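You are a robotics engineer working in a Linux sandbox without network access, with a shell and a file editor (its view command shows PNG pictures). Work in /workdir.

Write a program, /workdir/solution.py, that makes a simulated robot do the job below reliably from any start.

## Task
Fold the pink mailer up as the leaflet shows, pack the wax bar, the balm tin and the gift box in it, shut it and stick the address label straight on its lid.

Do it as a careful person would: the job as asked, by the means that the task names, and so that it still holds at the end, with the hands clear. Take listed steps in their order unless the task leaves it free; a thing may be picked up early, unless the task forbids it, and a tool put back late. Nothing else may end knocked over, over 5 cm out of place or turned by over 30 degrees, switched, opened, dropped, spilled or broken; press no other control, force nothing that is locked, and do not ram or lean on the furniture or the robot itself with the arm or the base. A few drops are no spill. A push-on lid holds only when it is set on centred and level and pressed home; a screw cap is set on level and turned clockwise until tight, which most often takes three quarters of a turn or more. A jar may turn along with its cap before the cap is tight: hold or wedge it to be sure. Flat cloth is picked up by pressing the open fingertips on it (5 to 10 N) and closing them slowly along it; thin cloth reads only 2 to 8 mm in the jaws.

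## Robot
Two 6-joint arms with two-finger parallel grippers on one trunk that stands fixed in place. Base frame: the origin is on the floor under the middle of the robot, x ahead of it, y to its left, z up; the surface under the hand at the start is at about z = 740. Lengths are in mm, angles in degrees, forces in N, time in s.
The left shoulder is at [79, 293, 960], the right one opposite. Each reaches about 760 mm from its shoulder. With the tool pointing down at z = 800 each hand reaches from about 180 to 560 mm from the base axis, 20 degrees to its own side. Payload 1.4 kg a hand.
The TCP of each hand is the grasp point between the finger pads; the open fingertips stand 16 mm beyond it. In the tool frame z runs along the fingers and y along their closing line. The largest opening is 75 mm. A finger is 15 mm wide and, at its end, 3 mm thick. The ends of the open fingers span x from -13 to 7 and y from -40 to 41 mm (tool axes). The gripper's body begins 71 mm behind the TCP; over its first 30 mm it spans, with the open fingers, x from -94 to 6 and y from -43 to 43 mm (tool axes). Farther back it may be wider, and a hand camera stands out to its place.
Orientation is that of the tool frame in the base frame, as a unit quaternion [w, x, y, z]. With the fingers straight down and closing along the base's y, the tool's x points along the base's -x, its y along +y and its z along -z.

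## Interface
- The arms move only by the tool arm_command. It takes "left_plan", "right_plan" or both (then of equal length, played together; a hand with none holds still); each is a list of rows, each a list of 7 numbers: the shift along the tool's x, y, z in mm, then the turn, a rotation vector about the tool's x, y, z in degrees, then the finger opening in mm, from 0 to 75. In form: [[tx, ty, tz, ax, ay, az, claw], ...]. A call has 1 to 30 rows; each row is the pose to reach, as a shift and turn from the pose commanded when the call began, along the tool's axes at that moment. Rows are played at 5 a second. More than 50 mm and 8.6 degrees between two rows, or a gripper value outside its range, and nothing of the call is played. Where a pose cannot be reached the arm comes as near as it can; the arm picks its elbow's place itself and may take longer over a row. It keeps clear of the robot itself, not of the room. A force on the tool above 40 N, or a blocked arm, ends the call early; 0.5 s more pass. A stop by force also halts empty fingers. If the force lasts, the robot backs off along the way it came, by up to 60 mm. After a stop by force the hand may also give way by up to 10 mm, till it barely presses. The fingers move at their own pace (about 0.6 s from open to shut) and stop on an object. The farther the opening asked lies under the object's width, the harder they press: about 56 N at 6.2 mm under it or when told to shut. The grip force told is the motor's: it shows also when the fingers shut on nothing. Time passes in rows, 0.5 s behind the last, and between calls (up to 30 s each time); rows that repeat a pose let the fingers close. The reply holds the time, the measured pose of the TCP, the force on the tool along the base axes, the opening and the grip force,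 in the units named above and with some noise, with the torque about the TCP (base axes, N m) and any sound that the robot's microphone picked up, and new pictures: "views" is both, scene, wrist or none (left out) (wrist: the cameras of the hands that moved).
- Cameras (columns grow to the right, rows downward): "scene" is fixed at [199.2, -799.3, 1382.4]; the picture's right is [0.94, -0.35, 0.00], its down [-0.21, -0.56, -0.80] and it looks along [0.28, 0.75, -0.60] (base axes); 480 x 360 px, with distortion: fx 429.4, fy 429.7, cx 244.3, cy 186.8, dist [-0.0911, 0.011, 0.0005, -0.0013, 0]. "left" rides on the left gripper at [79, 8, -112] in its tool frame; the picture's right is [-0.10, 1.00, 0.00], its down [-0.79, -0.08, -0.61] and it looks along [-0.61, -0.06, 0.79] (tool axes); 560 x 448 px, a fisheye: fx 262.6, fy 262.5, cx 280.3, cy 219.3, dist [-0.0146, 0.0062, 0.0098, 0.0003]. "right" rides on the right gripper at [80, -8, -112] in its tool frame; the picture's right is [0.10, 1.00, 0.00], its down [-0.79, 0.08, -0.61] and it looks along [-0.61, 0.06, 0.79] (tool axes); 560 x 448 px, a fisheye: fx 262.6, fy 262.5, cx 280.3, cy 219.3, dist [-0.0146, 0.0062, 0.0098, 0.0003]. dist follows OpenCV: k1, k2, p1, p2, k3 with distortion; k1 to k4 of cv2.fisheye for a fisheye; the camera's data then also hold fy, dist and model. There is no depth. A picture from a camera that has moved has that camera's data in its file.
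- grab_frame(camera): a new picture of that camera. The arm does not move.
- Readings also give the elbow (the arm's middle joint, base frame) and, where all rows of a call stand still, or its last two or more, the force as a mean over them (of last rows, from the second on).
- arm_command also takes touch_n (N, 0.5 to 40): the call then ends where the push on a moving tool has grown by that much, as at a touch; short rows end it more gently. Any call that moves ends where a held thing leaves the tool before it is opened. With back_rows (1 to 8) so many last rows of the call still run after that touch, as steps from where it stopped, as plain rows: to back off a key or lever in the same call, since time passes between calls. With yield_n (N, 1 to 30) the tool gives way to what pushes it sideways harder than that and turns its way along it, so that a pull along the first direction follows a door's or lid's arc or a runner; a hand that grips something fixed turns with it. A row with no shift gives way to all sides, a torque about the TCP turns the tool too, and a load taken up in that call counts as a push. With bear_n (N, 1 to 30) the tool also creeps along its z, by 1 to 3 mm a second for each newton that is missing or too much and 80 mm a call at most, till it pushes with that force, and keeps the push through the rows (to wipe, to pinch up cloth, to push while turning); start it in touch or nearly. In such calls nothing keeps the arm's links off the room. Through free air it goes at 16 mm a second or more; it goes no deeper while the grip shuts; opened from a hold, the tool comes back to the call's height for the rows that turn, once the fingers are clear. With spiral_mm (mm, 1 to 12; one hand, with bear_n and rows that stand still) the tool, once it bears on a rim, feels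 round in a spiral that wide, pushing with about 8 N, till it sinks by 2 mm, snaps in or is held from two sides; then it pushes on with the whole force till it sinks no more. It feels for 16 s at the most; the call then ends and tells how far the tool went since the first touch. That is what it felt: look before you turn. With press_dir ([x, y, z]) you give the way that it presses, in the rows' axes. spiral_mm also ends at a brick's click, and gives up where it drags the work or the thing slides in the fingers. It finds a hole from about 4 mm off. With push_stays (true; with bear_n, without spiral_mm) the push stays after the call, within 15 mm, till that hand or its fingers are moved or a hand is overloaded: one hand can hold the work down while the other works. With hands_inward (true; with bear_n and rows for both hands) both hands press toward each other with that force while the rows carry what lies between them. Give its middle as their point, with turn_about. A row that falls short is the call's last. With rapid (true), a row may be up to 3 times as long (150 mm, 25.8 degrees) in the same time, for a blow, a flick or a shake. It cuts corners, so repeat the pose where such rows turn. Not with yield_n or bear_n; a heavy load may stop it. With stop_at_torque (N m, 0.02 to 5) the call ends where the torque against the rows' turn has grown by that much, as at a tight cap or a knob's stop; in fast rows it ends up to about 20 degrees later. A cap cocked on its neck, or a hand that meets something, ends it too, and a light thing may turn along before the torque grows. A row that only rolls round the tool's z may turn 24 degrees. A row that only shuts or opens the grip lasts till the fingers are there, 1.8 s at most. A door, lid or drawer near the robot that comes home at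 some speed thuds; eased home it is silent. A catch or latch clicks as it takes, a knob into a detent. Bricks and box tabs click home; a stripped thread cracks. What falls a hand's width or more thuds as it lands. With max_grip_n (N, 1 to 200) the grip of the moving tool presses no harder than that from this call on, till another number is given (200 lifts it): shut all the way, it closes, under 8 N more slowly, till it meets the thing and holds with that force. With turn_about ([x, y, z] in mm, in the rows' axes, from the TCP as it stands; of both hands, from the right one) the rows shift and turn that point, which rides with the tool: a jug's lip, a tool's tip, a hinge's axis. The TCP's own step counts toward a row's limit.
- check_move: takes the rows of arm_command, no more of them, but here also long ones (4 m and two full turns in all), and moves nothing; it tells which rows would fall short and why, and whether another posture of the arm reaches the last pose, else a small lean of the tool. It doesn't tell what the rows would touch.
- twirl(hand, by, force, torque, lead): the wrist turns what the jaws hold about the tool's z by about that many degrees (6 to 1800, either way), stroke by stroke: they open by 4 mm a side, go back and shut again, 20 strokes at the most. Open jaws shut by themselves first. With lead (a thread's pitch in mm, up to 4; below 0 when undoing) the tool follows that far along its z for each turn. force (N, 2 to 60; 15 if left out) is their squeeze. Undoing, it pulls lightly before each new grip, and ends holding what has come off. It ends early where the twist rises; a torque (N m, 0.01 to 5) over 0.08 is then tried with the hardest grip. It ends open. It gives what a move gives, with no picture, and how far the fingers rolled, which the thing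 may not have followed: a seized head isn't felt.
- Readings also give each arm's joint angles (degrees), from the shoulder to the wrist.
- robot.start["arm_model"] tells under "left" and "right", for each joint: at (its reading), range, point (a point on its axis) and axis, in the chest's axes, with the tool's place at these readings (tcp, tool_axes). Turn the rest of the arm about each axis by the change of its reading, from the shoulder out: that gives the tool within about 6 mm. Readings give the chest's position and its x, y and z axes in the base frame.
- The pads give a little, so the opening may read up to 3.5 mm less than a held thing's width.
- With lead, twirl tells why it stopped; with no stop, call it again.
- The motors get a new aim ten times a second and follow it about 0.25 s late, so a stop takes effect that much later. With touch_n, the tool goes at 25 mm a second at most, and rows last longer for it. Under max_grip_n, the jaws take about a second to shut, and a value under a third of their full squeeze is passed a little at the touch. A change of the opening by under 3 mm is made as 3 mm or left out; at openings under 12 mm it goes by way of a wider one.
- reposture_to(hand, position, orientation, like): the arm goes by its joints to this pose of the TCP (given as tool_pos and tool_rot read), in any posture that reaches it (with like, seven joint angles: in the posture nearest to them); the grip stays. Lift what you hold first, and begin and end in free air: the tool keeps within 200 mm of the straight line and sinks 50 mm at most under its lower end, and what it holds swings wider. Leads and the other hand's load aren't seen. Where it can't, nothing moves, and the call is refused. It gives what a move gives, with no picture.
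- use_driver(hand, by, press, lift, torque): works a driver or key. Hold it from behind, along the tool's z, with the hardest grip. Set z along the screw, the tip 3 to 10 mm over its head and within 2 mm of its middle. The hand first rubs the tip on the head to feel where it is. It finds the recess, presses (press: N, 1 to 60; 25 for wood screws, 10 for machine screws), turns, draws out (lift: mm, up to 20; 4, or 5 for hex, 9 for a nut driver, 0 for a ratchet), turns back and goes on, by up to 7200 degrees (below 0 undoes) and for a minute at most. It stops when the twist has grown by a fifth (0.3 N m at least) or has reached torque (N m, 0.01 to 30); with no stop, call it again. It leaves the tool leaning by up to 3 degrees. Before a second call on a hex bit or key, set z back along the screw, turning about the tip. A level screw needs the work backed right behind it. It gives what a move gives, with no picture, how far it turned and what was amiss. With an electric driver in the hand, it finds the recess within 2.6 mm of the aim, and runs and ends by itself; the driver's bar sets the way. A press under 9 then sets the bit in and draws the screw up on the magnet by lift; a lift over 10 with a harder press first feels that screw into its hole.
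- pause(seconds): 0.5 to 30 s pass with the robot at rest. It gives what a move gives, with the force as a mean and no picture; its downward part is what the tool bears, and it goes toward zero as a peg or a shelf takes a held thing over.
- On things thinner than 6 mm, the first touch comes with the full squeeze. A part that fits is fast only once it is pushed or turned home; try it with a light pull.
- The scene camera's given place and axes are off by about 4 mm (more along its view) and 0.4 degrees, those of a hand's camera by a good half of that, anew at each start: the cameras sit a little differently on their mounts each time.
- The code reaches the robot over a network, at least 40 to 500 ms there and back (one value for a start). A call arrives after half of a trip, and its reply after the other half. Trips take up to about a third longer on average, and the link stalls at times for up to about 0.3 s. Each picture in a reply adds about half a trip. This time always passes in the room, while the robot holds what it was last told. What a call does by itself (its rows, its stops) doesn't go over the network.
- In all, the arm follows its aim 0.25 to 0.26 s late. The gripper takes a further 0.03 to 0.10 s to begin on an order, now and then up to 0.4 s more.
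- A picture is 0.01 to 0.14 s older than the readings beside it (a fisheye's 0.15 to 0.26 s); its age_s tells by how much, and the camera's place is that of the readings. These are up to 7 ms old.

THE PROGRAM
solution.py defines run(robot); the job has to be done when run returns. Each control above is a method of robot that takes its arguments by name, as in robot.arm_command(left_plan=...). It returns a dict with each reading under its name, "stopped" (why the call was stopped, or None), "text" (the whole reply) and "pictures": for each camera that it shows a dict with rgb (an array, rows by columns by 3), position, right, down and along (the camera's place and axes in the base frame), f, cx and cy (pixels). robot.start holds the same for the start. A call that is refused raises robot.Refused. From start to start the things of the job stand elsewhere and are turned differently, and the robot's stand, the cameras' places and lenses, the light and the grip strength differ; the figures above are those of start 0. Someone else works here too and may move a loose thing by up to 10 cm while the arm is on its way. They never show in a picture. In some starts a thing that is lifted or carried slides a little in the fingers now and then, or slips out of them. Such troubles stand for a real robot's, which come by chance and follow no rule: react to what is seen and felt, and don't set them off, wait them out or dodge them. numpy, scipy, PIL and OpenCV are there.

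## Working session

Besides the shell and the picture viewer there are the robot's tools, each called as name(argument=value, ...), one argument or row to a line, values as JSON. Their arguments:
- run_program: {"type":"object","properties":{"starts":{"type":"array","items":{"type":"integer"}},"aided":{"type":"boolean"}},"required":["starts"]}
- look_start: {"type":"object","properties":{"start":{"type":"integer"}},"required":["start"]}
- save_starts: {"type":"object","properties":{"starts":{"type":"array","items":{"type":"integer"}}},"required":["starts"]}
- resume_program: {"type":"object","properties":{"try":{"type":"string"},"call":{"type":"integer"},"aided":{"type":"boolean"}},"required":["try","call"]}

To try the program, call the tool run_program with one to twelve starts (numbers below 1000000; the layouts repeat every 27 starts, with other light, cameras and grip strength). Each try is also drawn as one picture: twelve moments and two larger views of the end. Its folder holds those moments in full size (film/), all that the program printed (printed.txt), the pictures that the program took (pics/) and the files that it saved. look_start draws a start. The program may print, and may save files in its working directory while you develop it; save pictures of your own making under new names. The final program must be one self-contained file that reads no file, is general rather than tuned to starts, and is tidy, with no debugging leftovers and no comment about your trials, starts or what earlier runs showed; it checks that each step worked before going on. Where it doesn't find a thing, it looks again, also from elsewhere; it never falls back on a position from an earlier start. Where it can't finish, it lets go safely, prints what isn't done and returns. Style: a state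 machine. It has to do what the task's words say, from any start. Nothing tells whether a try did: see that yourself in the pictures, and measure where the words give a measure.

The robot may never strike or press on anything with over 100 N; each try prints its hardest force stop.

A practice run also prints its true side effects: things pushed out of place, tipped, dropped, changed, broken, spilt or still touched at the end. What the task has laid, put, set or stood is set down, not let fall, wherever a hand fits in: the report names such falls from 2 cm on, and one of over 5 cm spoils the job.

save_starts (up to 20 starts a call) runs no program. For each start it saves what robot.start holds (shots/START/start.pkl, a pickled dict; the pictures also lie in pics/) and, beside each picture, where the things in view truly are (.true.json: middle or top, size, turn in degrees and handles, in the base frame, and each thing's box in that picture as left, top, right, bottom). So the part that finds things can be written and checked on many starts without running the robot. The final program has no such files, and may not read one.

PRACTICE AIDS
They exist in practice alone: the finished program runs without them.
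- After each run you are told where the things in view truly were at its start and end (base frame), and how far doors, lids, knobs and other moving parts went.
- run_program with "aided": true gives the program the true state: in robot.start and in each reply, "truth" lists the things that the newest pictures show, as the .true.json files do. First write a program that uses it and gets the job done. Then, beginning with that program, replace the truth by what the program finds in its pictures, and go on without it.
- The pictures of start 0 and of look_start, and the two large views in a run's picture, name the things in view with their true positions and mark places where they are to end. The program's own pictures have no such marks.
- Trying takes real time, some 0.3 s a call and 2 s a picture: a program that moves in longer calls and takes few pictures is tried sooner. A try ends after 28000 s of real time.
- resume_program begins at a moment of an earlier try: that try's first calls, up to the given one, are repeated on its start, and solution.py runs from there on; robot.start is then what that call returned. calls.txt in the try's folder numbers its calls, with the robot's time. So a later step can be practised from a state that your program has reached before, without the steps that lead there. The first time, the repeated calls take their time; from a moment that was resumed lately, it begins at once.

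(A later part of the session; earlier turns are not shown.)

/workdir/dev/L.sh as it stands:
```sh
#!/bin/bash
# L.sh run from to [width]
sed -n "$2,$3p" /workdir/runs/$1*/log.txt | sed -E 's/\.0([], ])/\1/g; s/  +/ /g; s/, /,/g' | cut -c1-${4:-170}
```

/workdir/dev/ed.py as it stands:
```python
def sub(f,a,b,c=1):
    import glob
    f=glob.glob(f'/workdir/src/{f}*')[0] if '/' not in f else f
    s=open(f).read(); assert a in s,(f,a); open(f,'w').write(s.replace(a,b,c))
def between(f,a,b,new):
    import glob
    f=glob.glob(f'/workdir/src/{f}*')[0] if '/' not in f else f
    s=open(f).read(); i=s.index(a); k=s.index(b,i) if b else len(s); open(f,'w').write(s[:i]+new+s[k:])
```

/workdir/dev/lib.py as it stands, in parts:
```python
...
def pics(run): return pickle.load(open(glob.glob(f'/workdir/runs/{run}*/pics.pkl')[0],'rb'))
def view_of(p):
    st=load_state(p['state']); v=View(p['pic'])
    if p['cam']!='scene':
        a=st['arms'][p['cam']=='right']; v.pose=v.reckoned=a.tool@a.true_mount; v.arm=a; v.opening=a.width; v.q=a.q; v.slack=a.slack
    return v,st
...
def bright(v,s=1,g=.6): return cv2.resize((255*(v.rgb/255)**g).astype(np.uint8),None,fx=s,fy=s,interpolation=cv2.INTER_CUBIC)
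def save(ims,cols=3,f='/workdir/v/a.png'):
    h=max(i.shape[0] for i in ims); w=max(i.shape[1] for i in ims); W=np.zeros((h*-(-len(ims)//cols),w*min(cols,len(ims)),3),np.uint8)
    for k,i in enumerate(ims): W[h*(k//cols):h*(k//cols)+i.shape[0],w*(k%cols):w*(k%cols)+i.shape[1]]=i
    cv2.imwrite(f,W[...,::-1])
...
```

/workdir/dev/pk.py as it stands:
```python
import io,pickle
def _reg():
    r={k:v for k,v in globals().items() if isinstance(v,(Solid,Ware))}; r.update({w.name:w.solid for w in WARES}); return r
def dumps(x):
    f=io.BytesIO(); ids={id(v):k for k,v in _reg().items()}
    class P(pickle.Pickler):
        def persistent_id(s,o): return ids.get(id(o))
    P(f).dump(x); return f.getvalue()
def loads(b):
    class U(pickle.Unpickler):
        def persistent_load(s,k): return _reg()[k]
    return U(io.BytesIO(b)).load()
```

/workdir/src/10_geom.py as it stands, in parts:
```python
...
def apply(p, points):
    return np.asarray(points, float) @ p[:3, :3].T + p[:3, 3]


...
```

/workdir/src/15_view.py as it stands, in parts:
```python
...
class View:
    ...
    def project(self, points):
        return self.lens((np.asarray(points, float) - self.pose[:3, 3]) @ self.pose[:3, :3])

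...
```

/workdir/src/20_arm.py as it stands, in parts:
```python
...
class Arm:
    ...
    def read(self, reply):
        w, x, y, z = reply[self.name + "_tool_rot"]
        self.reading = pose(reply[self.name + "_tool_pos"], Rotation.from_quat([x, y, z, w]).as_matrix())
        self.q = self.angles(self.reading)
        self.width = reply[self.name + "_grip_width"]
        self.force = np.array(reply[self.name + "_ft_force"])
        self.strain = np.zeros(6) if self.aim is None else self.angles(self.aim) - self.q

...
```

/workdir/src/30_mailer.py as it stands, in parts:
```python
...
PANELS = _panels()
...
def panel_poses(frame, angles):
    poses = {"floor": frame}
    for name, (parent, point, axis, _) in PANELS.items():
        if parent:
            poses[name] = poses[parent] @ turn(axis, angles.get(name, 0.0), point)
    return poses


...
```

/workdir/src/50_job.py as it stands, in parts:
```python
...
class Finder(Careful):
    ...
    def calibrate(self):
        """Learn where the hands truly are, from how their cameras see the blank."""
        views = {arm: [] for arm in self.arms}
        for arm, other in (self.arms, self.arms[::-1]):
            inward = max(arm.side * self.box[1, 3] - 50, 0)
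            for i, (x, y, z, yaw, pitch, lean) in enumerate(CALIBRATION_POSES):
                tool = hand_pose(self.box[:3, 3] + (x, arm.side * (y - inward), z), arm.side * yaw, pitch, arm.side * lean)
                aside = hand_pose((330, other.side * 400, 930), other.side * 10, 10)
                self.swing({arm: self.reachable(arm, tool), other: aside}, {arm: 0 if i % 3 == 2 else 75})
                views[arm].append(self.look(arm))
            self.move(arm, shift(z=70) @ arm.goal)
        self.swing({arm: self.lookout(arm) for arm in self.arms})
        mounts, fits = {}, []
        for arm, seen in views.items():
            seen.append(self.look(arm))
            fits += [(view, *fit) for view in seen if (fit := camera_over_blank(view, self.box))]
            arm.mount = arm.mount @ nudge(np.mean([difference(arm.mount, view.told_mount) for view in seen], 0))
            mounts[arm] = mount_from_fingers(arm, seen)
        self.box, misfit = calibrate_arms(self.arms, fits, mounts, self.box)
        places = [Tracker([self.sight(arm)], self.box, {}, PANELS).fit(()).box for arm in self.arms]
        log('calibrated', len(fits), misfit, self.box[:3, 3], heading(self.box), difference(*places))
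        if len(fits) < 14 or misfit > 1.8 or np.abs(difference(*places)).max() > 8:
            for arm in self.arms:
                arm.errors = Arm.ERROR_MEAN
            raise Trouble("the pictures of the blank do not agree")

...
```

```bash
cd /workdir && cat src/90_states.py
```

```text
# ---------------------------------------------------------------- the states

class Machine(Labeller):
    """Each state does one step of the job, checks it, and gives the next state.

    A state that raises Trouble is entered again after the hands have made room and looked anew.
    """

    TRIES = 4

    def work(self):
        state, failures = self.finding_the_mailer, Counter()
        while state:
            try:
                self.attempt = failures[state]
                state = state()
                self.reached(state)
            except (Trouble, self.robot.Refused) as trouble:
                if state != self.making_room:
                    self.interrupted = state
                if isinstance(trouble, Slipped):
                    self.left.held, self.right.held = {}, {}
                print(f"Trouble while {self.interrupted.__name__.replace('_', ' ')}: {trouble}.")
                failures[self.interrupted] += 1
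                state = self.making_room if failures[self.interrupted] < self.TRIES else self.giving_up

    def back_off(self, arm):
        """Ease off, open the fingers and draw a hand out of the mailer."""
        arm.holding = None
        if apply(arm.tool, TIP)[2] < TABLE_Z + 165 or arm.width < 70:
            self.let_go(arm, np.clip(arm.width + 12, 36, 75))
            self.move(arm, self.reachable(arm, shift(z=40) @ arm.goal))

    def making_room(self):
        idle = [arm for arm in self.arms if not (arm.holding and arm.width > 0.8) and not arm.held]
        for arm in idle:
            self.back_off(arm)
        if self.interrupted != self.finding_the_mailer:
            self.inspect(*idle, unsure=self.touched)
        return self.interrupted

    def giving_up(self):
        print(f"Not done: {self.interrupted.__name__.replace('_', ' ')}, and the steps after it.")
        for arm in self.arms:
            with suppress(Trouble, self.robot.Refused):
                for _, held in arm.held.values():
                    self.move(arm, shift(z=TRAY_Z - (arm.tool @ held)[2, 3]) @ arm.goal, stride=6)
            with suppress(Trouble, self.robot.Refused):
                self.back_off(arm)
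        return None

    def expect(self, name, least, most=180):
        if not least <= self.angles.get(name, 0) <= most:
            raise Trouble(f"the {name} stands at {self.angles.get(name, 0):.0f} degrees")

    def lacks(self, name, least):
        return self.angles.get(name, 0) < least

    def best_place(self, works=(), room=None, yaws=(0,), nearest=0):
        """The handiest place at which the mailer, a room round it and the hands at their stops keep clear of things.

        Also tells whether the present place will do as well.
        """
        solids = {**mailer_solids(self.box, self.angles), **({"room": (room, self.box)} if room else {})}

        def leeway(change, least):
            if change is not changes[0]:
                least = 2 * gap({name: (solid, change @ at) for name, (solid, at) in solids.items()},
                                self.things, least / 2 + 1)[0] - 2
            for arm, stop in works:
                if least > -20:
                    hand = arm_solids(arm, change @ stop.tool, stop.opening)
                    least = gap(hand, self.things, gap(hand, PLATFORM, least + 5)[0] - 5)[0]
            return least

        places = np.array([self.box] + [on_table(x, y, yaw) for x in range(350, 471, 10) if x >= nearest
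                                        for y in range(-170, 120, 8) for yaw in yaws])
        changes = list(places @ inverse(self.box))
        ease = np.min([[18] * len(places)] + [arm.margin(changes @ stop.tool) + 4 for arm, stop in works], 0) * 1.0
        x, y = places[:, :2, 3].T
        costs = 2 * np.abs(x - 420) + np.abs(y + 10) + 6 * np.abs([heading(place) for place in places])
        best = None
        for i in np.argsort((costs - 30 * ease)[1:]) + 1:
            if best is None or costs[i] - 30 * ease[i] < costs[best] - 30 * ease[best]:
                ease[i] = leeway(changes[i], ease[i])
                best = min(i, best or i, key=lambda k: costs[k] - 30 * ease[k])
        present = leeway(changes[0], ease[0])
        log('   place', np.r_[places[best, :2, 3], heading(places[best]), present, ease[best]].round())
        return places[best], present > min(ease[best], 10) - 4 and x[0] >= nearest - 5

    def place_for(self, arm, flap, **limits):
        rows = [flap.landing, flap.lifting[1], *flap.rows[:4]]
        return self.best_place([(arm, self.under(flap, *row)) for row in rows], **limits)

    def centre_mailer(self, room):
        target, _ = self.best_place(room=room)
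        if np.abs(difference(self.box, target) * (1, 1, 0, 0, 0, 4)).max() > 12:
            self.carry(target)

    def make_way(self, arm, flap):
        """Bring the blank to where a hand can raise a flap, and pin it with the other hand."""
        other = self.other(arm)
        if arm.holding:
            self.let_go(arm)
            self.inspect(*self.arms)
        target, will_do = self.place_for(arm, flap, yaws=(0, arm.side * 8, arm.side * 16))
        if not will_do:
            if other.holding:
                self.let_go(other)
            self.slide(self.right, target)
            self.inspect(*self.arms)
        self.keep_pinned(other)

    def keep_pinned(self, arm):
        if not arm.holding:
            self.pin(arm)
            self.inspect(self.other(arm))

    def ensure(self, arm, name, least, fold, *how):
        """Make a fold unless it is there, and check it."""
        if self.lacks(name, least):
            fold(arm, *how)
            self.inspect(arm, unsure=[name])
        self.expect(name, least)

    def finding_the_mailer(self):
        self.find_mailer()
        self.calibrate()
        self.table_edge = self.box[0, 3] - 142
        stand, clarity = find_stand([self.sight(arm) for arm in self.arms], self.box)
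        log('stand', stand[:2, 3], heading(stand), clarity)
        if clarity > 0.25:
            self.things["leaflet"] = STAND, stand
        return self.finding_the_other_things

    def finding_the_other_things(self):
        self.find_wares(WARES)
        x, y = self.wares[GIFT][:2, 3] - self.wares[TIN][:2, 3]
        self.things["tray"] = TRAY, on_table(*self.wares[WAX][:2, 3], atan2(y, x))
        self.find_label()
        return self.placing_the_blank

    def placing_the_blank(self):
        """The finger needs some table in front of the blank, so this comes no nearer than it was laid."""
        self.inspect(*self.arms)
        for _ in range(3):
            target, will_do = self.place_for(self.right, front_wall(self.right), nearest=min(self.table_edge + 140, 470))
            if will_do and abs(heading(self.box)) < 12:
                return self.raising_the_front_wall
            self.drag(target)
            self.inspect(*self.arms)
        raise Trouble("the blank does not come along")

    def raising_the_front_wall(self):
        if self.attempt and self.left.holding and self.lacks("front", 5):
            self.table_edge += 15
            self.let_go(self.left)
            return self.placing_the_blank
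        self.keep_pinned(self.left)
        self.ensure(self.right, "front", 60, self.raise_front)
        return self.folding_the_right_ears

    def fold_ears(self, arm):
        self.make_way(arm, back_ear(arm))
        self.ensure(arm, arm.name + " front ear", 58, self.sweep, arm.name + " front ear", -85)
        self.ensure(arm, arm.name + " back ear", 58, self.fold_flat_ear)

    def folding_the_right_ears(self):
        self.fold_ears(self.right)
        return self.folding_the_left_ears

    def folding_the_left_ears(self):
        self.fold_ears(self.left)
        return self.raising_the_left_side

    def fold_side(self, arm):
        if self.lacks(arm.name + " outer", 22):
            self.make_way(arm, side_wall(arm))
        self.ensure(arm, arm.name + " outer", 22, self.raise_side)

    def raising_the_left_side(self):
        self.fold_side(self.left)
        return self.raising_the_right_side

    def raising_the_right_side(self):
        self.fold_side(self.right)
        self.let_go(self.left)
        self.inspect(self.left)
        return self.raising_the_back_wall

    def raising_the_back_wall(self):
        """The hands take turns at the back ears; each turns the wall as far as its wrist goes."""
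        arm = self.left if self.right.holding else self.right
        other = self.other(arm)
        if not arm.holding:
            self.take_ear(arm, "back")
        if other.holding:
            self.centre_mailer(block((-70, 70), (-245, 245), (50, 110)))
            self.let_go(other)
            self.inspect(other)
        angle = self.heave(arm, "back", 88, 7)
        self.inspect(other, unsure=["back"])
        self.expect("back", angle - 15)
        if angle < 20:
            raise Trouble("the back wall does not come up")
        return self.standing_the_walls_upright if arm is self.left and angle > 78 else self.raising_the_back_wall

    def standing_the_walls_upright(self):
        """The side walls fit only while the front and back walls lean out a little."""
        if not self.left.holding:
            return self.raising_the_back_wall
        if not 83 < self.angles["front"] < 89:
            self.take_ear(self.right, "front")
            self.heave(self.right, "front", *((89, 3) if self.lacks("front", 86) else (85, 0)))
            self.let_go(self.right)
            self.inspect(self.right, unsure=["front"])
            self.expect("front", 81, 89.5)
        self.hold_ears(self.right)
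        self.let_go(self.left)
        self.inspect(self.left, unsure=["front", "back", "left outer"])
        return self.leaning_the_lid_back

    def leaning_the_lid_back(self):
        if not self.right.holding:
            return self.raising_the_back_wall
        if not self.lacks("lid", -12):
            self.lean_lid(self.left)
            self.inspect(self.left, unsure=["lid"])
        self.expect("lid", -45, -12)
        return self.rolling_the_left_wall

    def finish_wall(self, arm):
        """Roll a side wall in and press it till it clicks, if need be with the other hand's hold eased."""
        other = self.other(arm)
        if arm.name + " inner" not in self.locked:
            self.clicks = 0
            self.roll_side(arm)
            self.square_wall(arm)
            if not self.press_tabs(arm, 14):
                if other.holding == "ears":
                    self.move(other, Stop(shift(z=3) @ other.tool, push=3 * Z))
                elif other.holding:
                    self.let_go(other, rise=70)
                if not self.press_tabs(arm, 20, 26):
                    raise Trouble("the tabs do not click home")
            self.lock(*finished_wall(arm))
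        if not arm.holding:
            self.keep_wall(arm)

    def rolling_the_left_wall(self):
        if not self.right.holding and "left inner" not in self.locked:
            return self.raising_the_back_wall
        self.finish_wall(self.left)
        if self.right.holding:
            self.let_go(self.right)
        self.inspect(self.right, unsure=["right outer"])
        return self.rolling_the_right_wall

    def rolling_the_right_wall(self):
        if not self.left.holding:
            self.keep_wall(self.left)
            self.inspect(self.right)
        self.finish_wall(self.right)
        self.lock("front", "back")
        self.centre_mailer(block((-70, 100), (-200, 200), (50, 110)))
        for arm, rise in ((self.right, 100), (self.left, 70)):
            if arm.holding:
                self.let_go(arm, rise=rise)
        return self.packing

    def packing(self):
        if self.left.held:
            ware = next(ware for ware in WARES if ware.name in self.left.held)
        else:
            ware = next(ware for ware in WARES if ware not in self.packed)
            self.find_wares([ware], self.wares[ware][:2, 3])
            self.pick(self.left, ware)
        self.inspect(self.right)
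        self.put(self.left, ware)
        self.count_contents(self.left)
        if ware not in self.packed:
            raise Trouble(f"the {ware.name} does not lie in its place")
        return self.packing if len(self.packed) < len(WARES) else self.folding_the_wings

    def folding_the_wings(self):
        if self.left.holding:
            self.let_go(self.left)
        self.inspect(*self.arms)
        if any(self.lacks(wing, 50) for wing in WINGS):
            self.turn_wings()
            self.inspect(*self.arms, unsure=["lid", *WINGS])
        for wing in WINGS:
            self.expect(wing, 50)
        return self.squaring_the_wings

    def squaring_the_wings(self):
        """Creased far enough, the wings spring back to stand square, and then fit between the side walls."""
        peaks = dict.fromkeys(self.arms, 151 + 3 * self.attempt)
        for _ in range(3):
            self.squeeze_wings(peaks)
            self.inspect(*self.arms, unsure=["lid", *WINGS])
            if not any(self.lacks(wing, 85) for wing in WINGS):
                return self.creasing_the_tuck_flap
            peaks = {arm: min(peak + 1.3 * (90 - self.angles[arm.name + " wing"]), 166) for arm, peak in peaks.items()}
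        raise Trouble("the wings do not stay square")

    def steady_mailer(self):
        if not self.left.holding:
            self.take_wall(self.left)
            self.inspect(self.right)

    def creasing_the_tuck_flap(self):
        self.steady_mailer()
        if self.lacks("tuck", 50):
            self.crease_tuck(self.right)
            self.inspect(self.right, unsure=["lid", "tuck"])
        self.expect("tuck", 50)
        return self.tucking_the_flap_in

    def tucking_the_flap_in(self):
        if self.left.holding:
            self.let_go(self.left)
        self.inspect(*self.arms, unsure=["lid", "tuck"])
        self.lock(*WINGS)
        if self.lacks("lid", 66):
            self.pinch_ridge(self.right)
            self.lower_ridge(self.right)
            self.push_home(self.right)
            self.inspect(*self.arms, unsure=["lid", "tuck"])
        self.expect("lid", 66)
        return self.pressing_the_lid_shut

    def pressing_the_lid_shut(self):
        if self.lacks("lid", 66):
            return self.tucking_the_flap_in
        self.ensure(self.right, "lid", 86, self.press_lid)
        return self.taking_the_label

    def taking_the_label(self):
        self.find_label()
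        turned = heading(self.box) > 12
        try:
            self.take_label(self.right, -5 if turned else 6)
        except NoRoom:
            if turned:
                raise
            return self.turning_the_mailer
        return self.sticking_the_label_on

    def turning_the_mailer(self):
        """The wrist cannot turn the label far to the right, so the mailer is turned to meet it."""
        self.turn_mailer(20 - heading(self.box))
        self.inspect(*self.arms)
        if heading(self.box) <= 12:
            raise Trouble("the mailer does not turn")
        return self.pressing_the_lid_shut

    def sticking_the_label_on(self):
        if not self.right.held:
            return self.taking_the_label if self.label_on_lid() is None else self.smoothing_the_label
        self.lay_label(self.right)
        return self.smoothing_the_label

    def smoothing_the_label(self):
        self.smooth_label(self.left)
        self.inspect(self.right, self.left)
        offset = self.label_on_lid()
        if offset is None:
            raise Trouble("the label is not on the lid")
        if abs(offset[5]) > 8:
            print(f"Not done: the label sticks {abs(offset[5]):.0f} degrees askew.")
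        return None
```

```bash
cd /workdir && python3 - <<'EOF'
exec(open('dev/ed.py').read())
sub('50','misfit > 1.8 or','misfit > 1.8 + 0.4 * self.attempt or')
EOF
sed -n 97,107p dev/devlib.py; dev/L.sh 111_start1 18 136 200
```

```text
    def note(j,tag=''):
        tag=I(tag) if isinstance(tag,tuple) and not isinstance(tag[0],str) else tag
        r=j.robot; B=inverse(j.box); last=_LAST.setdefault('ang',{}); ch=[k for k in PANELS if k in r.fresh and abs(r.ang[k]-last.get(k,0))>(.35 if k in('front','back') else 2)]; last.update({k:r.ang[k] for k in ch})
        m=r.truth.get('pink mailer',{}); m=(m.get('centre'),m.get('yaw',-90)+90,m.get('tilt'))
        log(f'[{r.n}]',tag,*(m if m!=_LAST.get('m') else ()),' '.join(f'{short(k)}={r.ang[k]:.{int(k in ("front","back"))}f}' for k in ch),'|',
            *[x for a in j.arms if moved(a) for x in (a.name[0],I(apply(B@a.tool,TIP)),I(apply(B@a.tool,TIP)-apply(B@a.goal,TIP)),'F'+I(B[:3,:3]@a.force),f'w{a.width:.0f}')]); _LAST['m']=m
        for w in WARES:
            t=r.truth.get(w.name)
            if t and m[0] is not None:
                p=apply(inverse(on_table(*m[0][:2],m[1])),t['centre'])
                if np.abs(p[:2]).max()<80 and p[2]<30 and np.abs(p-_LAST.get(w.name,999)).max()>2.5: _LAST[w.name]=p; log('      ware',w.name[:4],I(p),t['tilt'])
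[74] under [427,-37,742] 3 0 front=6.7 | r (-94,-52,20) (0,-6,-3) F(-7,0,-3) w60
[75] over [429,-38,741] 3 0 front=140 LFE=-9 RFE=-9 | r (-7,-49,40) (2,0,7) F(-6,-2,9) w19
[85] seen (431,-38,3) [0.4 1.1 0.2] sh0.99 front=85/85 LFE=0/-9 RFE=0/-9
== mark folding_the_right_ears 85 t 162.5
 place [420. -34. 0. 18. 18.]
[89] swept front=74.1 RFE=140 | r (-31,-52,33) (-5,2,-1) F(1,-2,1) w24
[95] seen (431,-38,3) [ 0.3 1. -0. ] sh1.00 front=73/73 LFE=0/-9 RFE=85/82
[99] ('toe',0.4,0.2,1.0) front=73.1 RFE=82 | r (71,-113,4) (-1,-1,0) F(-1,-7,-1) w61
[101] under RBE=13 | r (77,-112,22) (-4,2,0) F(0,-5,0) w60
[102] over RBE=143 | r (79,-51,29) (3,5,0) F(-2,-1,2) w21
[107] seen (430,-37,3) [-0.4 2.1 -0.3] sh0.99 LFE=0/-9 RBE=72/72
== mark folding_the_left_ears 107 t 228.5
[112] seen (430,-38,3) [-0.8 1. 0. ] sh0.99 LFE=0/-9
 place [420. -34. 0. 18. 18.]
 pin (35,90,35) []
[117] seen (430,-40,3) [-0.5 -0.9 0. ] sh0.99 
 sweep (40,50) []
[121] swept front=69.9 LFE=144 RBE=72 | l (-35,58,43) (-1,5,2) F(-1,5,4) w25 r (50,-32,5) (-1,1,-2) F(3,0,25) w60
[128] seen (430,-39,3) [ 0.1 -0. -0.1] sh0.99 front=68/69 LFE=95/91
[132] ('toe',0.9,0.6,1.4) front=68.8 LFE=91 | l (72,113,4) (0,1,0) F(2,4,0) w60
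[134] under LBE=44 | l (78,90,36) (-3,-25,13) F(2,0,-2) w60
!! Trouble while folding the left ears: the left back ear has slipped off the finger.
[141] seen (430,-38,3) [-0.1 1. -0.2] sh0.99 LBE=18/19
== mark folding_the_left_ears+ 141 t 312.7
 place [420. -34. 0. 18. 18.]
[145] ('toe',1,-4.6,6.0) LBE=24 | l (71,108,9) (-1,-4,5) F(2,4,2) w61
[147] under LBE=49 | l (75,84,38) (-6,-30,15) F(2,-1,0) w60
[148] over LBE=143 | l (80,49,29) (3,-6,1) F(-1,2,1) w22
[153] seen (430,-39,3) [-0.2 0.2 0.2] sh0.99 LBE=73/72
== mark raising_the_left_side 153 t 348.1
 place [420. -58. 8. 8. 18.]
[157] ('toe',0.1,0.1,0.4) | l (-10,199,3) (0,1,0) F(1,4,0) w59
[159] under LO=3 LT=3 LI=3 | l (0,201,23) (1,1,1) F(1,5,-1) w59
[161] over LFE=103 LO=95 LT=6 | l (-6,63,120) (-1,0,1) F(-1,2,1) w60
[165] seen (431,-39,3) [ 0.7 -5.2 0.5] sh0.98 LO=72
== mark raising_the_right_side 165 t 384.9
[170] seen (430,-38,3) [-0.3 1.6 -0.1] sh0.96 LFE=96/91 LO=61/46
 place [420. 38. 0. -12. 18.]
[174] carried [417,36,742] 0 0 front=69.5 LFE=91 LO=46 LT=1 | l (-25,150,175) (0,0,0) F(-2,0,0) w75 r (-74,-33,42) (-3,-2,-1) F(-1,-1,2) w3
[180] seen (418,36,-1) [ 0.2 0.6 -0. ] sh0.97 LFE=96/91 LO=46/46
 pin (35,90,15) []
[185] seen (418,36,-1) [ 0.3 0.8 -0.1] sh0.98 LFE=91/91
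[189] ('toe',0.4,0.8,0.5) [416,36,741] 0 0 LBE=72 | l (48,33,3) (-3,-1,-2) F(3,0,25) w60 r (-10,-199,3) (0,-2,0) F(1,-5,0) w60
[191] under RO=3 | r (-2,-200,22) (-1,0,-1) F(1,-4,-1) w60
[193] over RFE=106 RO=96 RT=5 RI=4 | r (-5,-64,119) (0,-1,0) F(-1,-2,0) w60
[197] seen (418,35,0) [ 0. 6.8 -0.6] sh0.97 RO=77
[202] seen (418,35,-1) [ 0.1 0. -0. ] sh0.95 LFE=95/91 RO=71/46
== mark raising_the_back_wall 202 t 468.4
 take_ear (100,) [(10,'plate','right inner',1)]
[207] gripped [416,30,742] 1 0 front=70.1 RFE=82 RBE=90 RO=45 RT=1 RI=1 | l (-25,151,175) (0,1,0) F(2,0,1) w74 r (90,-94,27) (2,-4,-2) F(-3,-2,0) w2
[208] ('heaved',3) [411,29,742] 0 0 back=2.2 | r (83,-95,29) (-3,-5,-3) F(3,0,4) w2
[210] seen (413,28,0) [ 0.1 -0.9 0.4] sh0.99 RBE=89/90 RO=45/45
!! Trouble while raising the back wall: the back wall does not come up.
[212] seen (413,29,0) [-0.4 -0.5 0.3] sh0.99 
== mark raising_the_back_wall+ 212 t 484.4
 take_ear (90,) []
[215] gripped [411,30,742] 0 0 LBE=90 | l (85,88,27) (-2,-2,-4) F(2,0,4) w2
 place [420. -10. 0. 18. 18.]
[216] carried [420,-9,742] 1 0 | l (85,89,26) (0,1,0) F(4,-1,7) w2 r (90,-89,28) (2,0,-1) F(0,0,9) w2
[222] seen (420,-10,0) [-1.5 1.6 -0.4] sh0.99 LFE=89/91 LBE=91/90 RBE=73
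[223] ('heaved',43) [412,-8,741] 1 0 back=41.8 | l (57,89,38) (-4,1,-1) F(0,-2,7) w2 r (-26,-151,174) (0,-1,-1) F(2,0,0) w75
[225] seen (413,-8,0) [-0. 1.9 -0.4] sh0.96 back=41/42 LFE=86/91
== mark raising_the_back_wall++ 225 t 515.4
[228] gripped [411,-9,742] 1 0 | r (57,-89,35) (-4,1,-9) F(-1,0,0) w2
 place [420. -10. 0. 18. 18.]
[234] seen (413,-11,0) [ 0.2 -1.3 0. ] sh0.99 LFE=92 LBE=73 RFE=90/82 RBE=86/90
[235] ('heaved',88) [396,-13,741] 0 0 back=86 | l (-25,154,174) (0,1,-1) F(1,-1,0) w75 r (18,-92,26) (-12,-5,-9) F(-1,-1,8) w2
[237] seen (398,-13,0) [0.6 0.7 0.2] sh0.99 back=86/86 LBE=85 LO=39 RFE=83/82
== mark raising_the_back_wall+++ 237 t 540.6
[240] gripped [396,-13,741] 1 0 LO=38 | l (32,88,36) (2,-2,1) F(-1,1,1) w2
 place [420. -10. 0. 18. 18.]
[241] carried [414,-12,741] 1 0 back=85.4 | l (28,87,36) (-4,-1,0) F(-2,0,3) w2 r (31,-91,26) (-2,-1,1) F(-2,-1,10) w2
[247] seen (419,-13,1) [ 1. -0.4 0. ] sh0.93 
[248] ('heaved',88) [417,-12,741] 1 0 back=87.6 LBE=87 | l (31,88,36) (-2,-3,1) F(-1,0,10) w2 r (-25,-148,176) (0,-2,1) F(1,1,0) w75
[250] seen (419,-13,1) [ 0.4 -0.3 -0.1] sh0.94 
== mark standing_the_walls_upright 250 t 564.3
 take_ear (20,) []
[253] gripped RFE=91 RBE=83 RO=41 | r (-38,-90,43) (0,0,-1) F(-1,0,2) w2
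[254] ('heaved',89) front=88.3 | r (-25,-88,36) (1,2,-1) F(-1,0,4) w2
[260] seen (419,-13,0) [ 1.1 -0.4 -0.3] sh0.99 front=86/86 LFE=85/91
[264] shut front=85.4 RBE=90 RO=18 | r (17,-86,7) (2,4,1) F(0,0,8) w2
[265] firm | r (17,-86,7) (1,4,1) F(-1,0,13) w2
[271] seen (418,-13,1) [-0.1 -0.3 -0. ] sh0.99 LFE=90 RFE=85/90 RBE=85/91 RO=18/18
== mark leaning_the_lid_back 271 t 607.1
[273] bent [418,-11,741] 0 0 back=88.2 lid=-53 | l (127,46,117) (0,1,-1) F(-2,1,2) w0
[275] leaning [418,-11,742] 0 0 lid=-29 | l (57,45,152) (1,0,0) F(2,-1,-1) w0
[278] seen (419,-12,0) [-0.3 0.2 0.5] sh0.99 back=91/88 lid=-32 RFE=92/90 RBE=85/90
== mark rolling_the_left_wall 278 t 628.1
[282] upright LBE=90 LO=90 LT=7 LI=6 | l (30,91,117) (-1,-2,0) F(-1,2,1) w19
[283] rolled [418,-11,741] 0 0 front=86 LT=98 LI=39 | l (31,75,37) (-1,-3,2) F(-1,1,3) w44
[285] squared LI=53 | l (32,71,17) (-2,-5,-3) F(1,-2,25) w38
 ! 287 heard: click,click
 ! 287 stopped in row 8 (left hand): the held thing left the tool; the commanded pose is now the measured one
 ! 288 stopped (left hand): the held thing left the tool; the commanded pose is now the measured one
[292] pinched front=87.7 LT=81 LI=99 | l (33,87,20) (-1,-2,0) F(1,-1,1) w9 r (22,-88,10) (7,3,4) F(-1,1,2) w2
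[294] 14 [418,-11,742] 0 0 LT=90 LI=90 | l (34,85,20) (0,-4,0) F(0,1,17) w16
[303] seen (433,-5,3) [6.5 7.7 0.5] sh0.96 lid=-27/-28 LBE=90/90 LO=90/90 LT=90/91 LI=90/90 RBE=69
== mark rolling_the_right_wall 303 t 678.5
[305] upright [425,-13,745] 2 2 front=86.8 back=87.3 | l (25,80,38) (6,-3,2) F(0,0,11) w9 r (55,-76,190) (24,17,73) F(-2,-1,0) w19
[306] rolled back=86.9 lid=-35 RBE=73 | r (73,-62,108) (42,16,73) F(-4,0,2) w42
[308] squared [425,-11,741] 2 0 front=88.3 back=84.9 lid=-109 | r (82,-67,73) (48,9,53) F(-3,-1,15) w39
[312] pinched [425,-11,742] 2 1 lid=-71 | r (84,-72,87) (50,17,67) F(-1,2,1) w0
!! Trouble while rolling the right wall: the right wall is not between the fingers.
[319] seen (441,-1,5) [7.7 7.7 1.4] sh0.96 back=75/86 lid=-45/-60 RBE=57 RO=22
== mark rolling_the_right_wall+ 319 t 716.1
 reach (0,0,0) [(1,'plate','label',9),(8,'tip 1','right inner',7),(10,'tip -1','right inner',6)]
[321] upright [429,-8,744] 2 1 front=90.3 back=85.9 lid=-60 LT=93 LI=88 | l (24,79,38) (9,1,2) F(1,0,10) w9 r (56,-77,186) (24,16,70) F(0,1,-2) w17
[322] rolled | r (78,-77,112) (46,1,77) F(-1,-1,0) w42
[324] squared [427,-7,741] 1 0 back=86.3 lid=-110 | r (79,-73,69) (45,3,49) F(1,-1,12) w38
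[328] pinched [429,-7,742] 2 1 front=90.8 lid=-93 | r (81,-76,78) (47,13,58) F(0,3,1) w0
!! Trouble while rolling the right wall: the right wall is not between the fingers.
[335] seen (440,3,5) [ 6.6 10.6 1. ] sh0.96 front=91/90 back=78/86 lid=-54/-65 RFE=87
== mark rolling_the_right_wall++ 335 t 757.3
 reach (0,0,0) [(5,'plate','label',9),(6,'tip 1','right inner',7),(9,'tip -1','right inner',6)]
[337] upright [432,-7,744] 3 2 front=90.4 lid=-65 | r (54,-76,182) (23,16,65) F(0,0,-1) w19
[338] rolled [431,-7,744] 3 2 front=91.8 | r (78,-77,113) (47,1,78) F(-1,-2,1) w42
[340] squared [428,-6,741] 2 0 front=90.6 back=86.8 lid=-111 | r (80,-74,69) (46,2,49) F(4,0,11) w39
[344] pinched [429,-6,742] 2 0 lid=-97 | l (23,76,37) (9,2,1) F(2,-1,10) w9 r (82,-81,75) (48,8,55) F(1,1,1) w0
!! Trouble while rolling the right wall: the right wall is not between the fingers.
```

```bash
cd /workdir && dev/L.sh 111_start3 36 88 200
```

```text
[130] seen (410,-69,-5) [-0.2 0.4 0. ] sh0.99 front=68/69 LFE=81/78
[134] ('toe',3,0.8,11.7) front=68.8 LFE=78 LBE=6 | l (78,113,14) (6,1,8) F(1,7,1) w61
[136] under LBE=39 | l (74,92,32) (-7,-22,8) F(1,1,-1) w60
!! Trouble while folding the left ears: the left back ear has slipped off the finger.
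[143] seen (410,-68,-5) [-0.6 1.1 -0.1] sh0.99 LFE=83/78 LBE=16
== mark folding_the_left_ears+ 143 t 328.2
 place [410. -66. 0. 9. 18.]
[147] ('toe',3,-2.2,9.1) LBE=18 | l (73,110,12) (1,-2,6) F(4,4,1) w61
[149] under LBE=46 | l (75,87,37) (-6,-27,12) F(2,0,-1) w60
[150] over LBE=138 | l (77,52,30) (0,-4,-1) F(-2,2,2) w19
[155] seen (409,-69,-5) [-1.2 0.1 0. ] sh0.99 LBE=70/70
== mark raising_the_left_side 155 t 364.7
 place [ 420. -114. 0. 5. 18.]
[161] carried [428,-118,742] -1 0 | l (-26,149,175) (-1,-1,0) F(-2,1,0) w75 r (-72,-32,42) (-1,-2,0) F(-1,-1,4) w3
[167] seen (420,-115,0) [-0.7 1.5 0. ] sh1.00 
 pin (35,90,35) []
[172] seen (419,-117,0) [-1.9 -0.3 -0. ] sh1.00 
[176] ('toe',-1,0.4,0.4) [428,-117,741] 0 0 | l (-9,199,3) (1,2,1) F(0,5,0) w59 r (49,-31,4) (-3,2,-3) F(2,0,28) w60
[178] under LO=4 LT=4 LI=4 | l (3,199,25) (5,-1,4) F(2,5,0) w59
[180] over LFE=103 LO=95 | l (-6,64,117) (-1,0,0) F(-2,3,1) w60
[184] seen (420,-117,0) [-0.5 0.5 -0.1] sh0.99 LO=45
== mark raising_the_right_side 184 t 435.2
[189] seen (420,-115,0) [-0.8 1.4 0.1] sh0.98 
 place [420. -18. 0. -25. 18.]
[193] carried [430,-19,742] -1 0 LFE=78 LO=46 LT=1 LI=1 | l (-25,149,174) (0,-1,-1) F(1,0,0) w75 r (-70,-28,42) (-1,0,-1) F(0,-1,3) w3
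[199] seen (424,-18,-1) [0.4 0.9 0.1] sh0.99 LFE=82/78
 pin (35,90,15) []
[204] seen (424,-19,-1) [ 0.9 0.3 -0.1] sh0.98 LFE=78/78
[208] ('toe',-0.1,0.9,0.1) [430,-19,741] -1 0 LBE=70 | l (49,34,0) (-2,-1,-5) F(4,-2,26) w59 r (-10,-199,3) (0,-2,0) F(-1,-4,0) w60
[210] under RO=3 RT=3 RI=2 | r (0,-198,24) (1,2,2) F(2,-4,0) w60
[212] over front=69.3 RFE=106 RO=96 RT=6 RI=5 | r (-3,-63,120) (2,1,2) F(-2,-2,1) w59
[216] seen (424,-19,0) [ 0.4 5.7 -0.5] sh0.98 RO=75
[221] seen (423,-17,-1) [-0.4 1.4 -0. ] sh0.96 RO=62/46
== mark raising_the_back_wall 221 t 522.8
 take_ear (95,) []
[224] gripped [431,-21,741] -1 0 RFE=81 RBE=91 RO=46 RT=1 RI=1 | l (-25,149,175) (-1,0,0) F(2,0,0) w74 r (86,-92,23) (-2,-2,-6) F(1,0,2) w2
[225] ('heaved',41) [417,-23,741] -1 0 back=38.9 | r (51,-94,37) (-11,-4,-6) F(0,0,7) w2
[227] seen (408,-24,-1) [-2.8 -2.1 -0.2] sh0.98 back=38/39 LFE=83 RFE=91/81 RBE=99/91 RO=44/45
== mark raising_the_back_wall+ 227 t 537.1
 take_ear (55,) []
[230] gripped [417,-30,741] -1 0 LBE=54 LO=35 RBE=93 | l (63,93,39) (-1,3,-4) F(1,0,1) w0 r (67,-93,37) (-11,-11,-6) F(0,0,7) w2
!! Trouble while raising the back wall: the left hand has shut on 0 mm.
[237] seen (408,-29,0) [-1.6 0.1 0.1] sh0.99 LBE=59 LO=35 RFE=82/81 RBE=95/93
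== mark raising_the_back_wall++ 237 t 560.5
 take_ear (55,) []
[240] gripped [416,-30,741] 0 0 | l (61,89,39) (-2,-1,-4) F(-1,1,0) w1
!! Trouble while raising the back wall: the left hand has shut on 1 mm.
[247] seen (407,-28,0) [-1.8 1. -0.1] sh0.99 RFE=90/81 RBE=89/93
== mark raising_the_back_wall+++ 247 t 583.2
[250] gripped | l (60,89,35) (-3,-1,-8) F(0,0,0) w0
!! Trouble while raising the back wall: the left hand has shut on 0 mm.
!! Not done: raising the back wall,and the steps after it.
== mark None 258 t 607.9
```

```bash
cd /workdir && cat src/37_track.py
```

```text
# ---------------------------------------------------------------- seeing how the mailer stands

def _panel_map():
    """The number of the panel at each half millimetre of the blank."""
    grid = np.stack(np.meshgrid(*[np.arange(-300, 300, 0.5) + 0.25] * 2, indexing="ij"), -1)
    return sum(inside(panel[3], grid) * (i + 1) for i, panel in enumerate(PANELS.values())).astype(np.int8) - 1


PANEL_MAP = _panel_map()
RIM = np.vstack([edge_samples(panel[3]) for panel in PANELS.values()])
RIM_PANEL = np.hstack([[i] * len(edge_samples(panel[3])) for i, panel in enumerate(PANELS.values())])


def stacked(frame, angles):
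    return np.array(list(panel_poses(frame, angles).values()))


def resting_angles(name):
    """The angles at which a fold may be found."""
    return np.arange(-48 if name == "lid" else 0, 77 if name.endswith("outer") else 141 if name == "tuck" else 109, 4)


def ramp(values, low, high):
    return np.clip((values - low) / (high - low), 0, 1)


def nearness(view, solids):
    """For each pixel, how far off the nearest of the solids is."""
    result = np.full(view.light.shape, 1e4, np.float32)
    clouds = [apply(inverse(view.pose) @ at, solid.points) for solid, at in solids]
    for cloud in sorted(clouds, key=lambda cloud: -np.linalg.norm(cloud, axis=1).min()):
        ahead = cloud[cloud[:, 2] > 0]
        if len(ahead) > 2:
            cv2.fillConvexPoly(result, cv2.convexHull(view.lens(ahead).astype(np.int32)), np.linalg.norm(cloud, axis=1).min())
    return cv2.erode(result, np.ones((7, 7)))


class Sight:
    """A view, made ready to be compared with the mailer's panels."""

    STRIDE = 3

    def __init__(self, view, obstacles):
        self.view, self.free = view, nearness(view, obstacles)
        red, green, blue = np.moveaxis(cv2.GaussianBlur(view.rgb, (0, 0), 0.7), -1, 0)
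        self.card = (ramp((red + blue - 2 * green) / (red + green + blue + 30), 0.03, 0.08)
                     * ramp((blue - green) / (red + 10), -0.14, -0.08) * ramp(red - blue, 0, 10) * ramp(red, 40, 60))
        self.other = (1 - self.card) * ramp(view.light, 45, 65)
        self.shade = np.log(view.light + 15)
        pixels = np.argwhere((self.free > 120)[::self.STRIDE, ::self.STRIDE])[:, ::-1] * self.STRIDE
        votes = sample(self.card - self.other, pixels, 0)
        self.pixels, self.votes = pixels[votes != 0], votes[votes != 0] * self.STRIDE**2
        self.rays = view.rays(self.pixels) @ view.pose[:3, :3]
        self.reach = sample(self.free, self.pixels, 0)

    def disregard(self, solids):
        self.free = np.minimum(self.free, nearness(self.view, solids))
        self.reach = sample(self.free, self.pixels, 0)

    def depths(self, poses, rays):
        """How far off the rays (in the camera's frame) meet each panel."""
        cameras = (inverse(poses) @ self.view.pose).astype(np.float32)
        origin, way = cameras[:, :3, 3:], cameras[:, :3, :3] @ rays.T.astype(np.float32)
        depth = (CARD * (origin[:, 2] > CARD / 2) - origin[:, 2]) / (way[:, 2] + 1e-9)
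        i, j = np.clip(2 * (origin[:, :2] + depth[:, None] * way[:, :2]) + 600, 0, 1199).astype(int).transpose(1, 0, 2)
        return np.where((depth > 0) & (PANEL_MAP[i, j] == np.arange(len(poses))[:, None]), depth, 1e5)

    def covered(self, poses):
        return self.votes[self.depths(poses, self.rays).min(0) < self.reach]

    def rim(self, poses):
        """Points, tangents and outward directions of the rims of the faces that are turned to the camera."""
        rim = RIM.copy()
        rim[:, 0, 2] = CARD * ((inverse(poses) @ self.view.pose)[RIM_PANEL, 2, 3] > CARD / 2)
        points, along, outward = np.moveaxis(rim @ poses[RIM_PANEL, :3, :3].transpose(0, 2, 1), 1, 0)
        return points + poses[RIM_PANEL, :3, 3], along, outward

    def edges(self, poses, reach):
        """The rim points that should show: their numbers, where an edge was found, its normal and clarity, their length."""
        view, (points, along, outward) = self.view, self.rim(poses)
        local = apply(inverse(view.pose), points)
        distance, ray = np.linalg.norm(local, axis=1), unit(local)
        aside = unit(np.cross(ray, along @ view.pose[:3, :3]))
        slant = (aside * (outward @ view.pose[:3, :3])).sum(1)
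        within, beyond = [self.depths(poses, unit(ray + k * aside * np.sign(slant)[:, None])) for k in (-0.012, 0.012)]
        pixels, normals = edge_normals(view, points, along, outward)
        neighbours = np.r_[distance, np.inf][cKDTree(pixels).query(pixels, 12, distance_upper_bound=5)[1]]
        which = np.flatnonzero((within.argmin(0) == RIM_PANEL) & (within.min(0) < 1e4) & (distance > 70)
                               & (neighbours.min(1) > distance - 25)
                               & (beyond.min(0) > distance + 6 + 0.02 * distance / (np.abs(slant) + 0.01))
                               & (distance < sample(self.free, pixels, 0)) & (ray[:, 2] > 0.55))
        pixels, normals = pixels[which], normals[which]
        line = across(pixels, normals, reach)
        card = sample(self.card, line, 0)
        ending = np.maximum(fall(sample(view.pink, line)), 0) / 0.07
        shading = np.abs(fall(sample(self.shade, line))) / 0.22
        shading *= np.where(beyond.min(0)[which, None] < 1e4, reach < 7, 1 - card[:, 10:])
        offset, clarity = strongest(np.hypot(ending, shading) * card[:, :-10])
        length = np.linalg.norm(view.project((points + 4 * along)[which]) - pixels, axis=1)
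        return which, pixels + normals * offset[:, None], normals, clarity, np.minimum(length, 6)

    def score(self, poses):
        """How well the picture bears the panels out, as an area in pixels."""
        *_, clarity, length = self.edges(poses, 2.5)
        return self.covered(poses).sum() + 5 * length @ (ramp(clarity, 0.25, 0.75) - 0.55)


class Tracker:
    """Fits the mailer's place and folds to pictures, beginning with what is expected."""

    def __init__(self, sights, box, angles, locked):
        self.sights, self.box, self.angles = sights, box, dict(angles)
        self.expected = {name: angles.get(name, 0.0) for name in PANELS if name not in ("floor", *locked)}

    def overlap(self, box):
        return sum(sight.covered(stacked(box, self.angles)).sum() for sight in self.sights)

    def share(self):
        """The share of card in what should show card."""
        votes = np.hstack([sight.covered(stacked(self.box, self.angles)) for sight in self.sights])
        return votes[votes > 0].sum() / (np.abs(votes).sum() + 100)

    def slide(self, *sizes):
        moves = [shift(x) for x in (-1, 1)] + [shift(y=y) for y in (-1, 1)] + [turn(Z, a) for a in (-0.5, 0.5)]
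        best = self.overlap(self.box)
        for size in sizes:
            for _ in range(8):
                options = [self.box @ np.linalg.matrix_power(move, size) for move in moves]
                scores = [self.overlap(box) for box in options]
                if max(scores) <= best:
                    break
                best, self.box = max(scores), options[np.argmax(scores)]

    def swing(self, name, options):
        def merit(angle):
            poses = stacked(self.box, {**self.angles, name: angle})
            sunk = TABLE_Z - self.sights[0].rim(poses)[0][:, 2].min()
            return (sum(sight.score(poses) for sight in self.sights) - 100 * max(sunk - 4, 0)
                    - min(5 * abs(angle - self.expected[name]), 250))

        self.angles[name] = max(options, key=merit)

    def refine(self, reach):
        """Least squares on the edges; each camera may be a little off, too."""
        names, found = list(self.expected), []
        for sight in self.sights:
            which, pixels, normals, clarity, length = sight.edges(stacked(self.box, self.angles), reach)
            found.append((which, pixels, normals * (np.sqrt(length / 4) * ramp(clarity, 0.35, 0.8))[:, None]))

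        def misses(x):
            self.box = on_table(*x[:3])
            self.angles.update(zip(names, x[3:]))
            poses, parts = stacked(self.box, self.angles), []
            for sight, six, (which, pixels, normals) in zip(self.sights, x[3 + len(names):].reshape(-1, 6), found):
                sight.view.pose = sight.view.reckoned @ nudge(six)
                parts.append(((sight.view.project(sight.rim(poses)[0][which]) - pixels) * normals).sum(1))
            return np.hstack(parts) / (0.6 + 0.25 * reach)

        start = np.r_[self.box[:2, 3], heading(self.box), [self.angles.get(name, 0.0) for name in names],
                      np.ravel([difference(sight.view.reckoned, sight.view.pose) for sight in self.sights])]
        folds = [self.expected[name] if abs(angle - self.expected[name]) < 6 else angle for name, angle in zip(names, start[3:])]
        mean = np.r_[start[:3], folds, np.zeros(6 * len(self.sights))]
        spread = np.r_[10, 10, 4, [4 if abs(angle) > 3 else 0.5 for angle in folds],
                       np.ravel([np.repeat((1.0, 0.25), 3) * (3 if sight.view.arm.holding else 1) for sight in self.sights])]
        misses(settle(misses, start, mean, spread, 0.7, 2)[0])

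    def fit(self, unsure):
        self.slide(*((24, 12, 6, 3) if self.share() < 0.85 else (6, 3)))
        for name in self.expected:
            if name in unsure:
                self.swing(name, resting_angles(name))
        self.slide(3)
        for reach in (8, 5):
            self.refine(reach)
        for name in self.expected:
            angle = self.angles[name]
            if name in unsure:
                self.swing(name, np.r_[angle, resting_angles(name)])
            elif abs(angle) > 3:
                self.swing(name, angle + np.r_[0, -12:13:6])
        for reach in (5, 3, 2.5):
            self.refine(reach)
        return self
```

```bash
cd /workdir && cat dev/t41.py | head -30; cat > dev/t64.py <<'EOF'
exec(open('/workdir/dev/lib.py').read())
ims=[]
for run,n in zip(sys.argv[1::2],sys.argv[2::2]):
    p=[p for p in pics(run) if p['n']==int(n)][0]; v,st=view_of(p); im=bright(v)
    for name,at in panel_poses(st['box'],st['angles']).items():
        o=PANELS[name][3]; pts=apply(at,np.vstack([np.linspace(a,b,6) for a,b in zip(o,np.roll(o,-1,0))]))
        cv2.polylines(im,[np.round(v.project(pts)).astype(np.int32)],True,(0,255,0),1,cv2.LINE_AA)
    ims.append(im)
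save(ims,3)
EOF
python3 dev/t64.py 111_start3 215 111_start3 216 111_start3 220
```

```text
# t41.py run n... : re-run the tracker on the pictures of these calls
import sys; sys.path.insert(0,'dev')
from lib import *
P=pics(sys.argv[1]); ims=[]
for n in map(int,sys.argv[3:]):
    ps=[p for p in P if n-2<p['n']<=n]; S=[]
    for p in ps:
        v,st=view_of(p); S.append(Sight(v,[at for a in st['arms'] for k,at in arm_solids(a,a.tool,a.width).items() if a is not v.arm or k not in ("camera","wrist","wrist motor")]))
        S[-1].disregard([(CONTENTS,st['box'])]*bool(st['packed']))
    f=Tracker(S,st['box'],st['angles'],st['locked']).fit(sys.argv[2].split(','))
    print(n,f.box[:2,3],round(heading(f.box),1),{k:(round(st['angles'][k]),round(f.angles[k]),round(p['ang'][k])) for k in sys.argv[2].split(',')})
    for s in S:
        im=bright(s.view,1,.8); draw_solids(im,s.view,{k:v for k,v in mailer_solids(f.box,f.angles).items() if k in sys.argv[2].split(',')},(255,255,0)); ims.append(im[:330,100:460])
save(ims,4)
```

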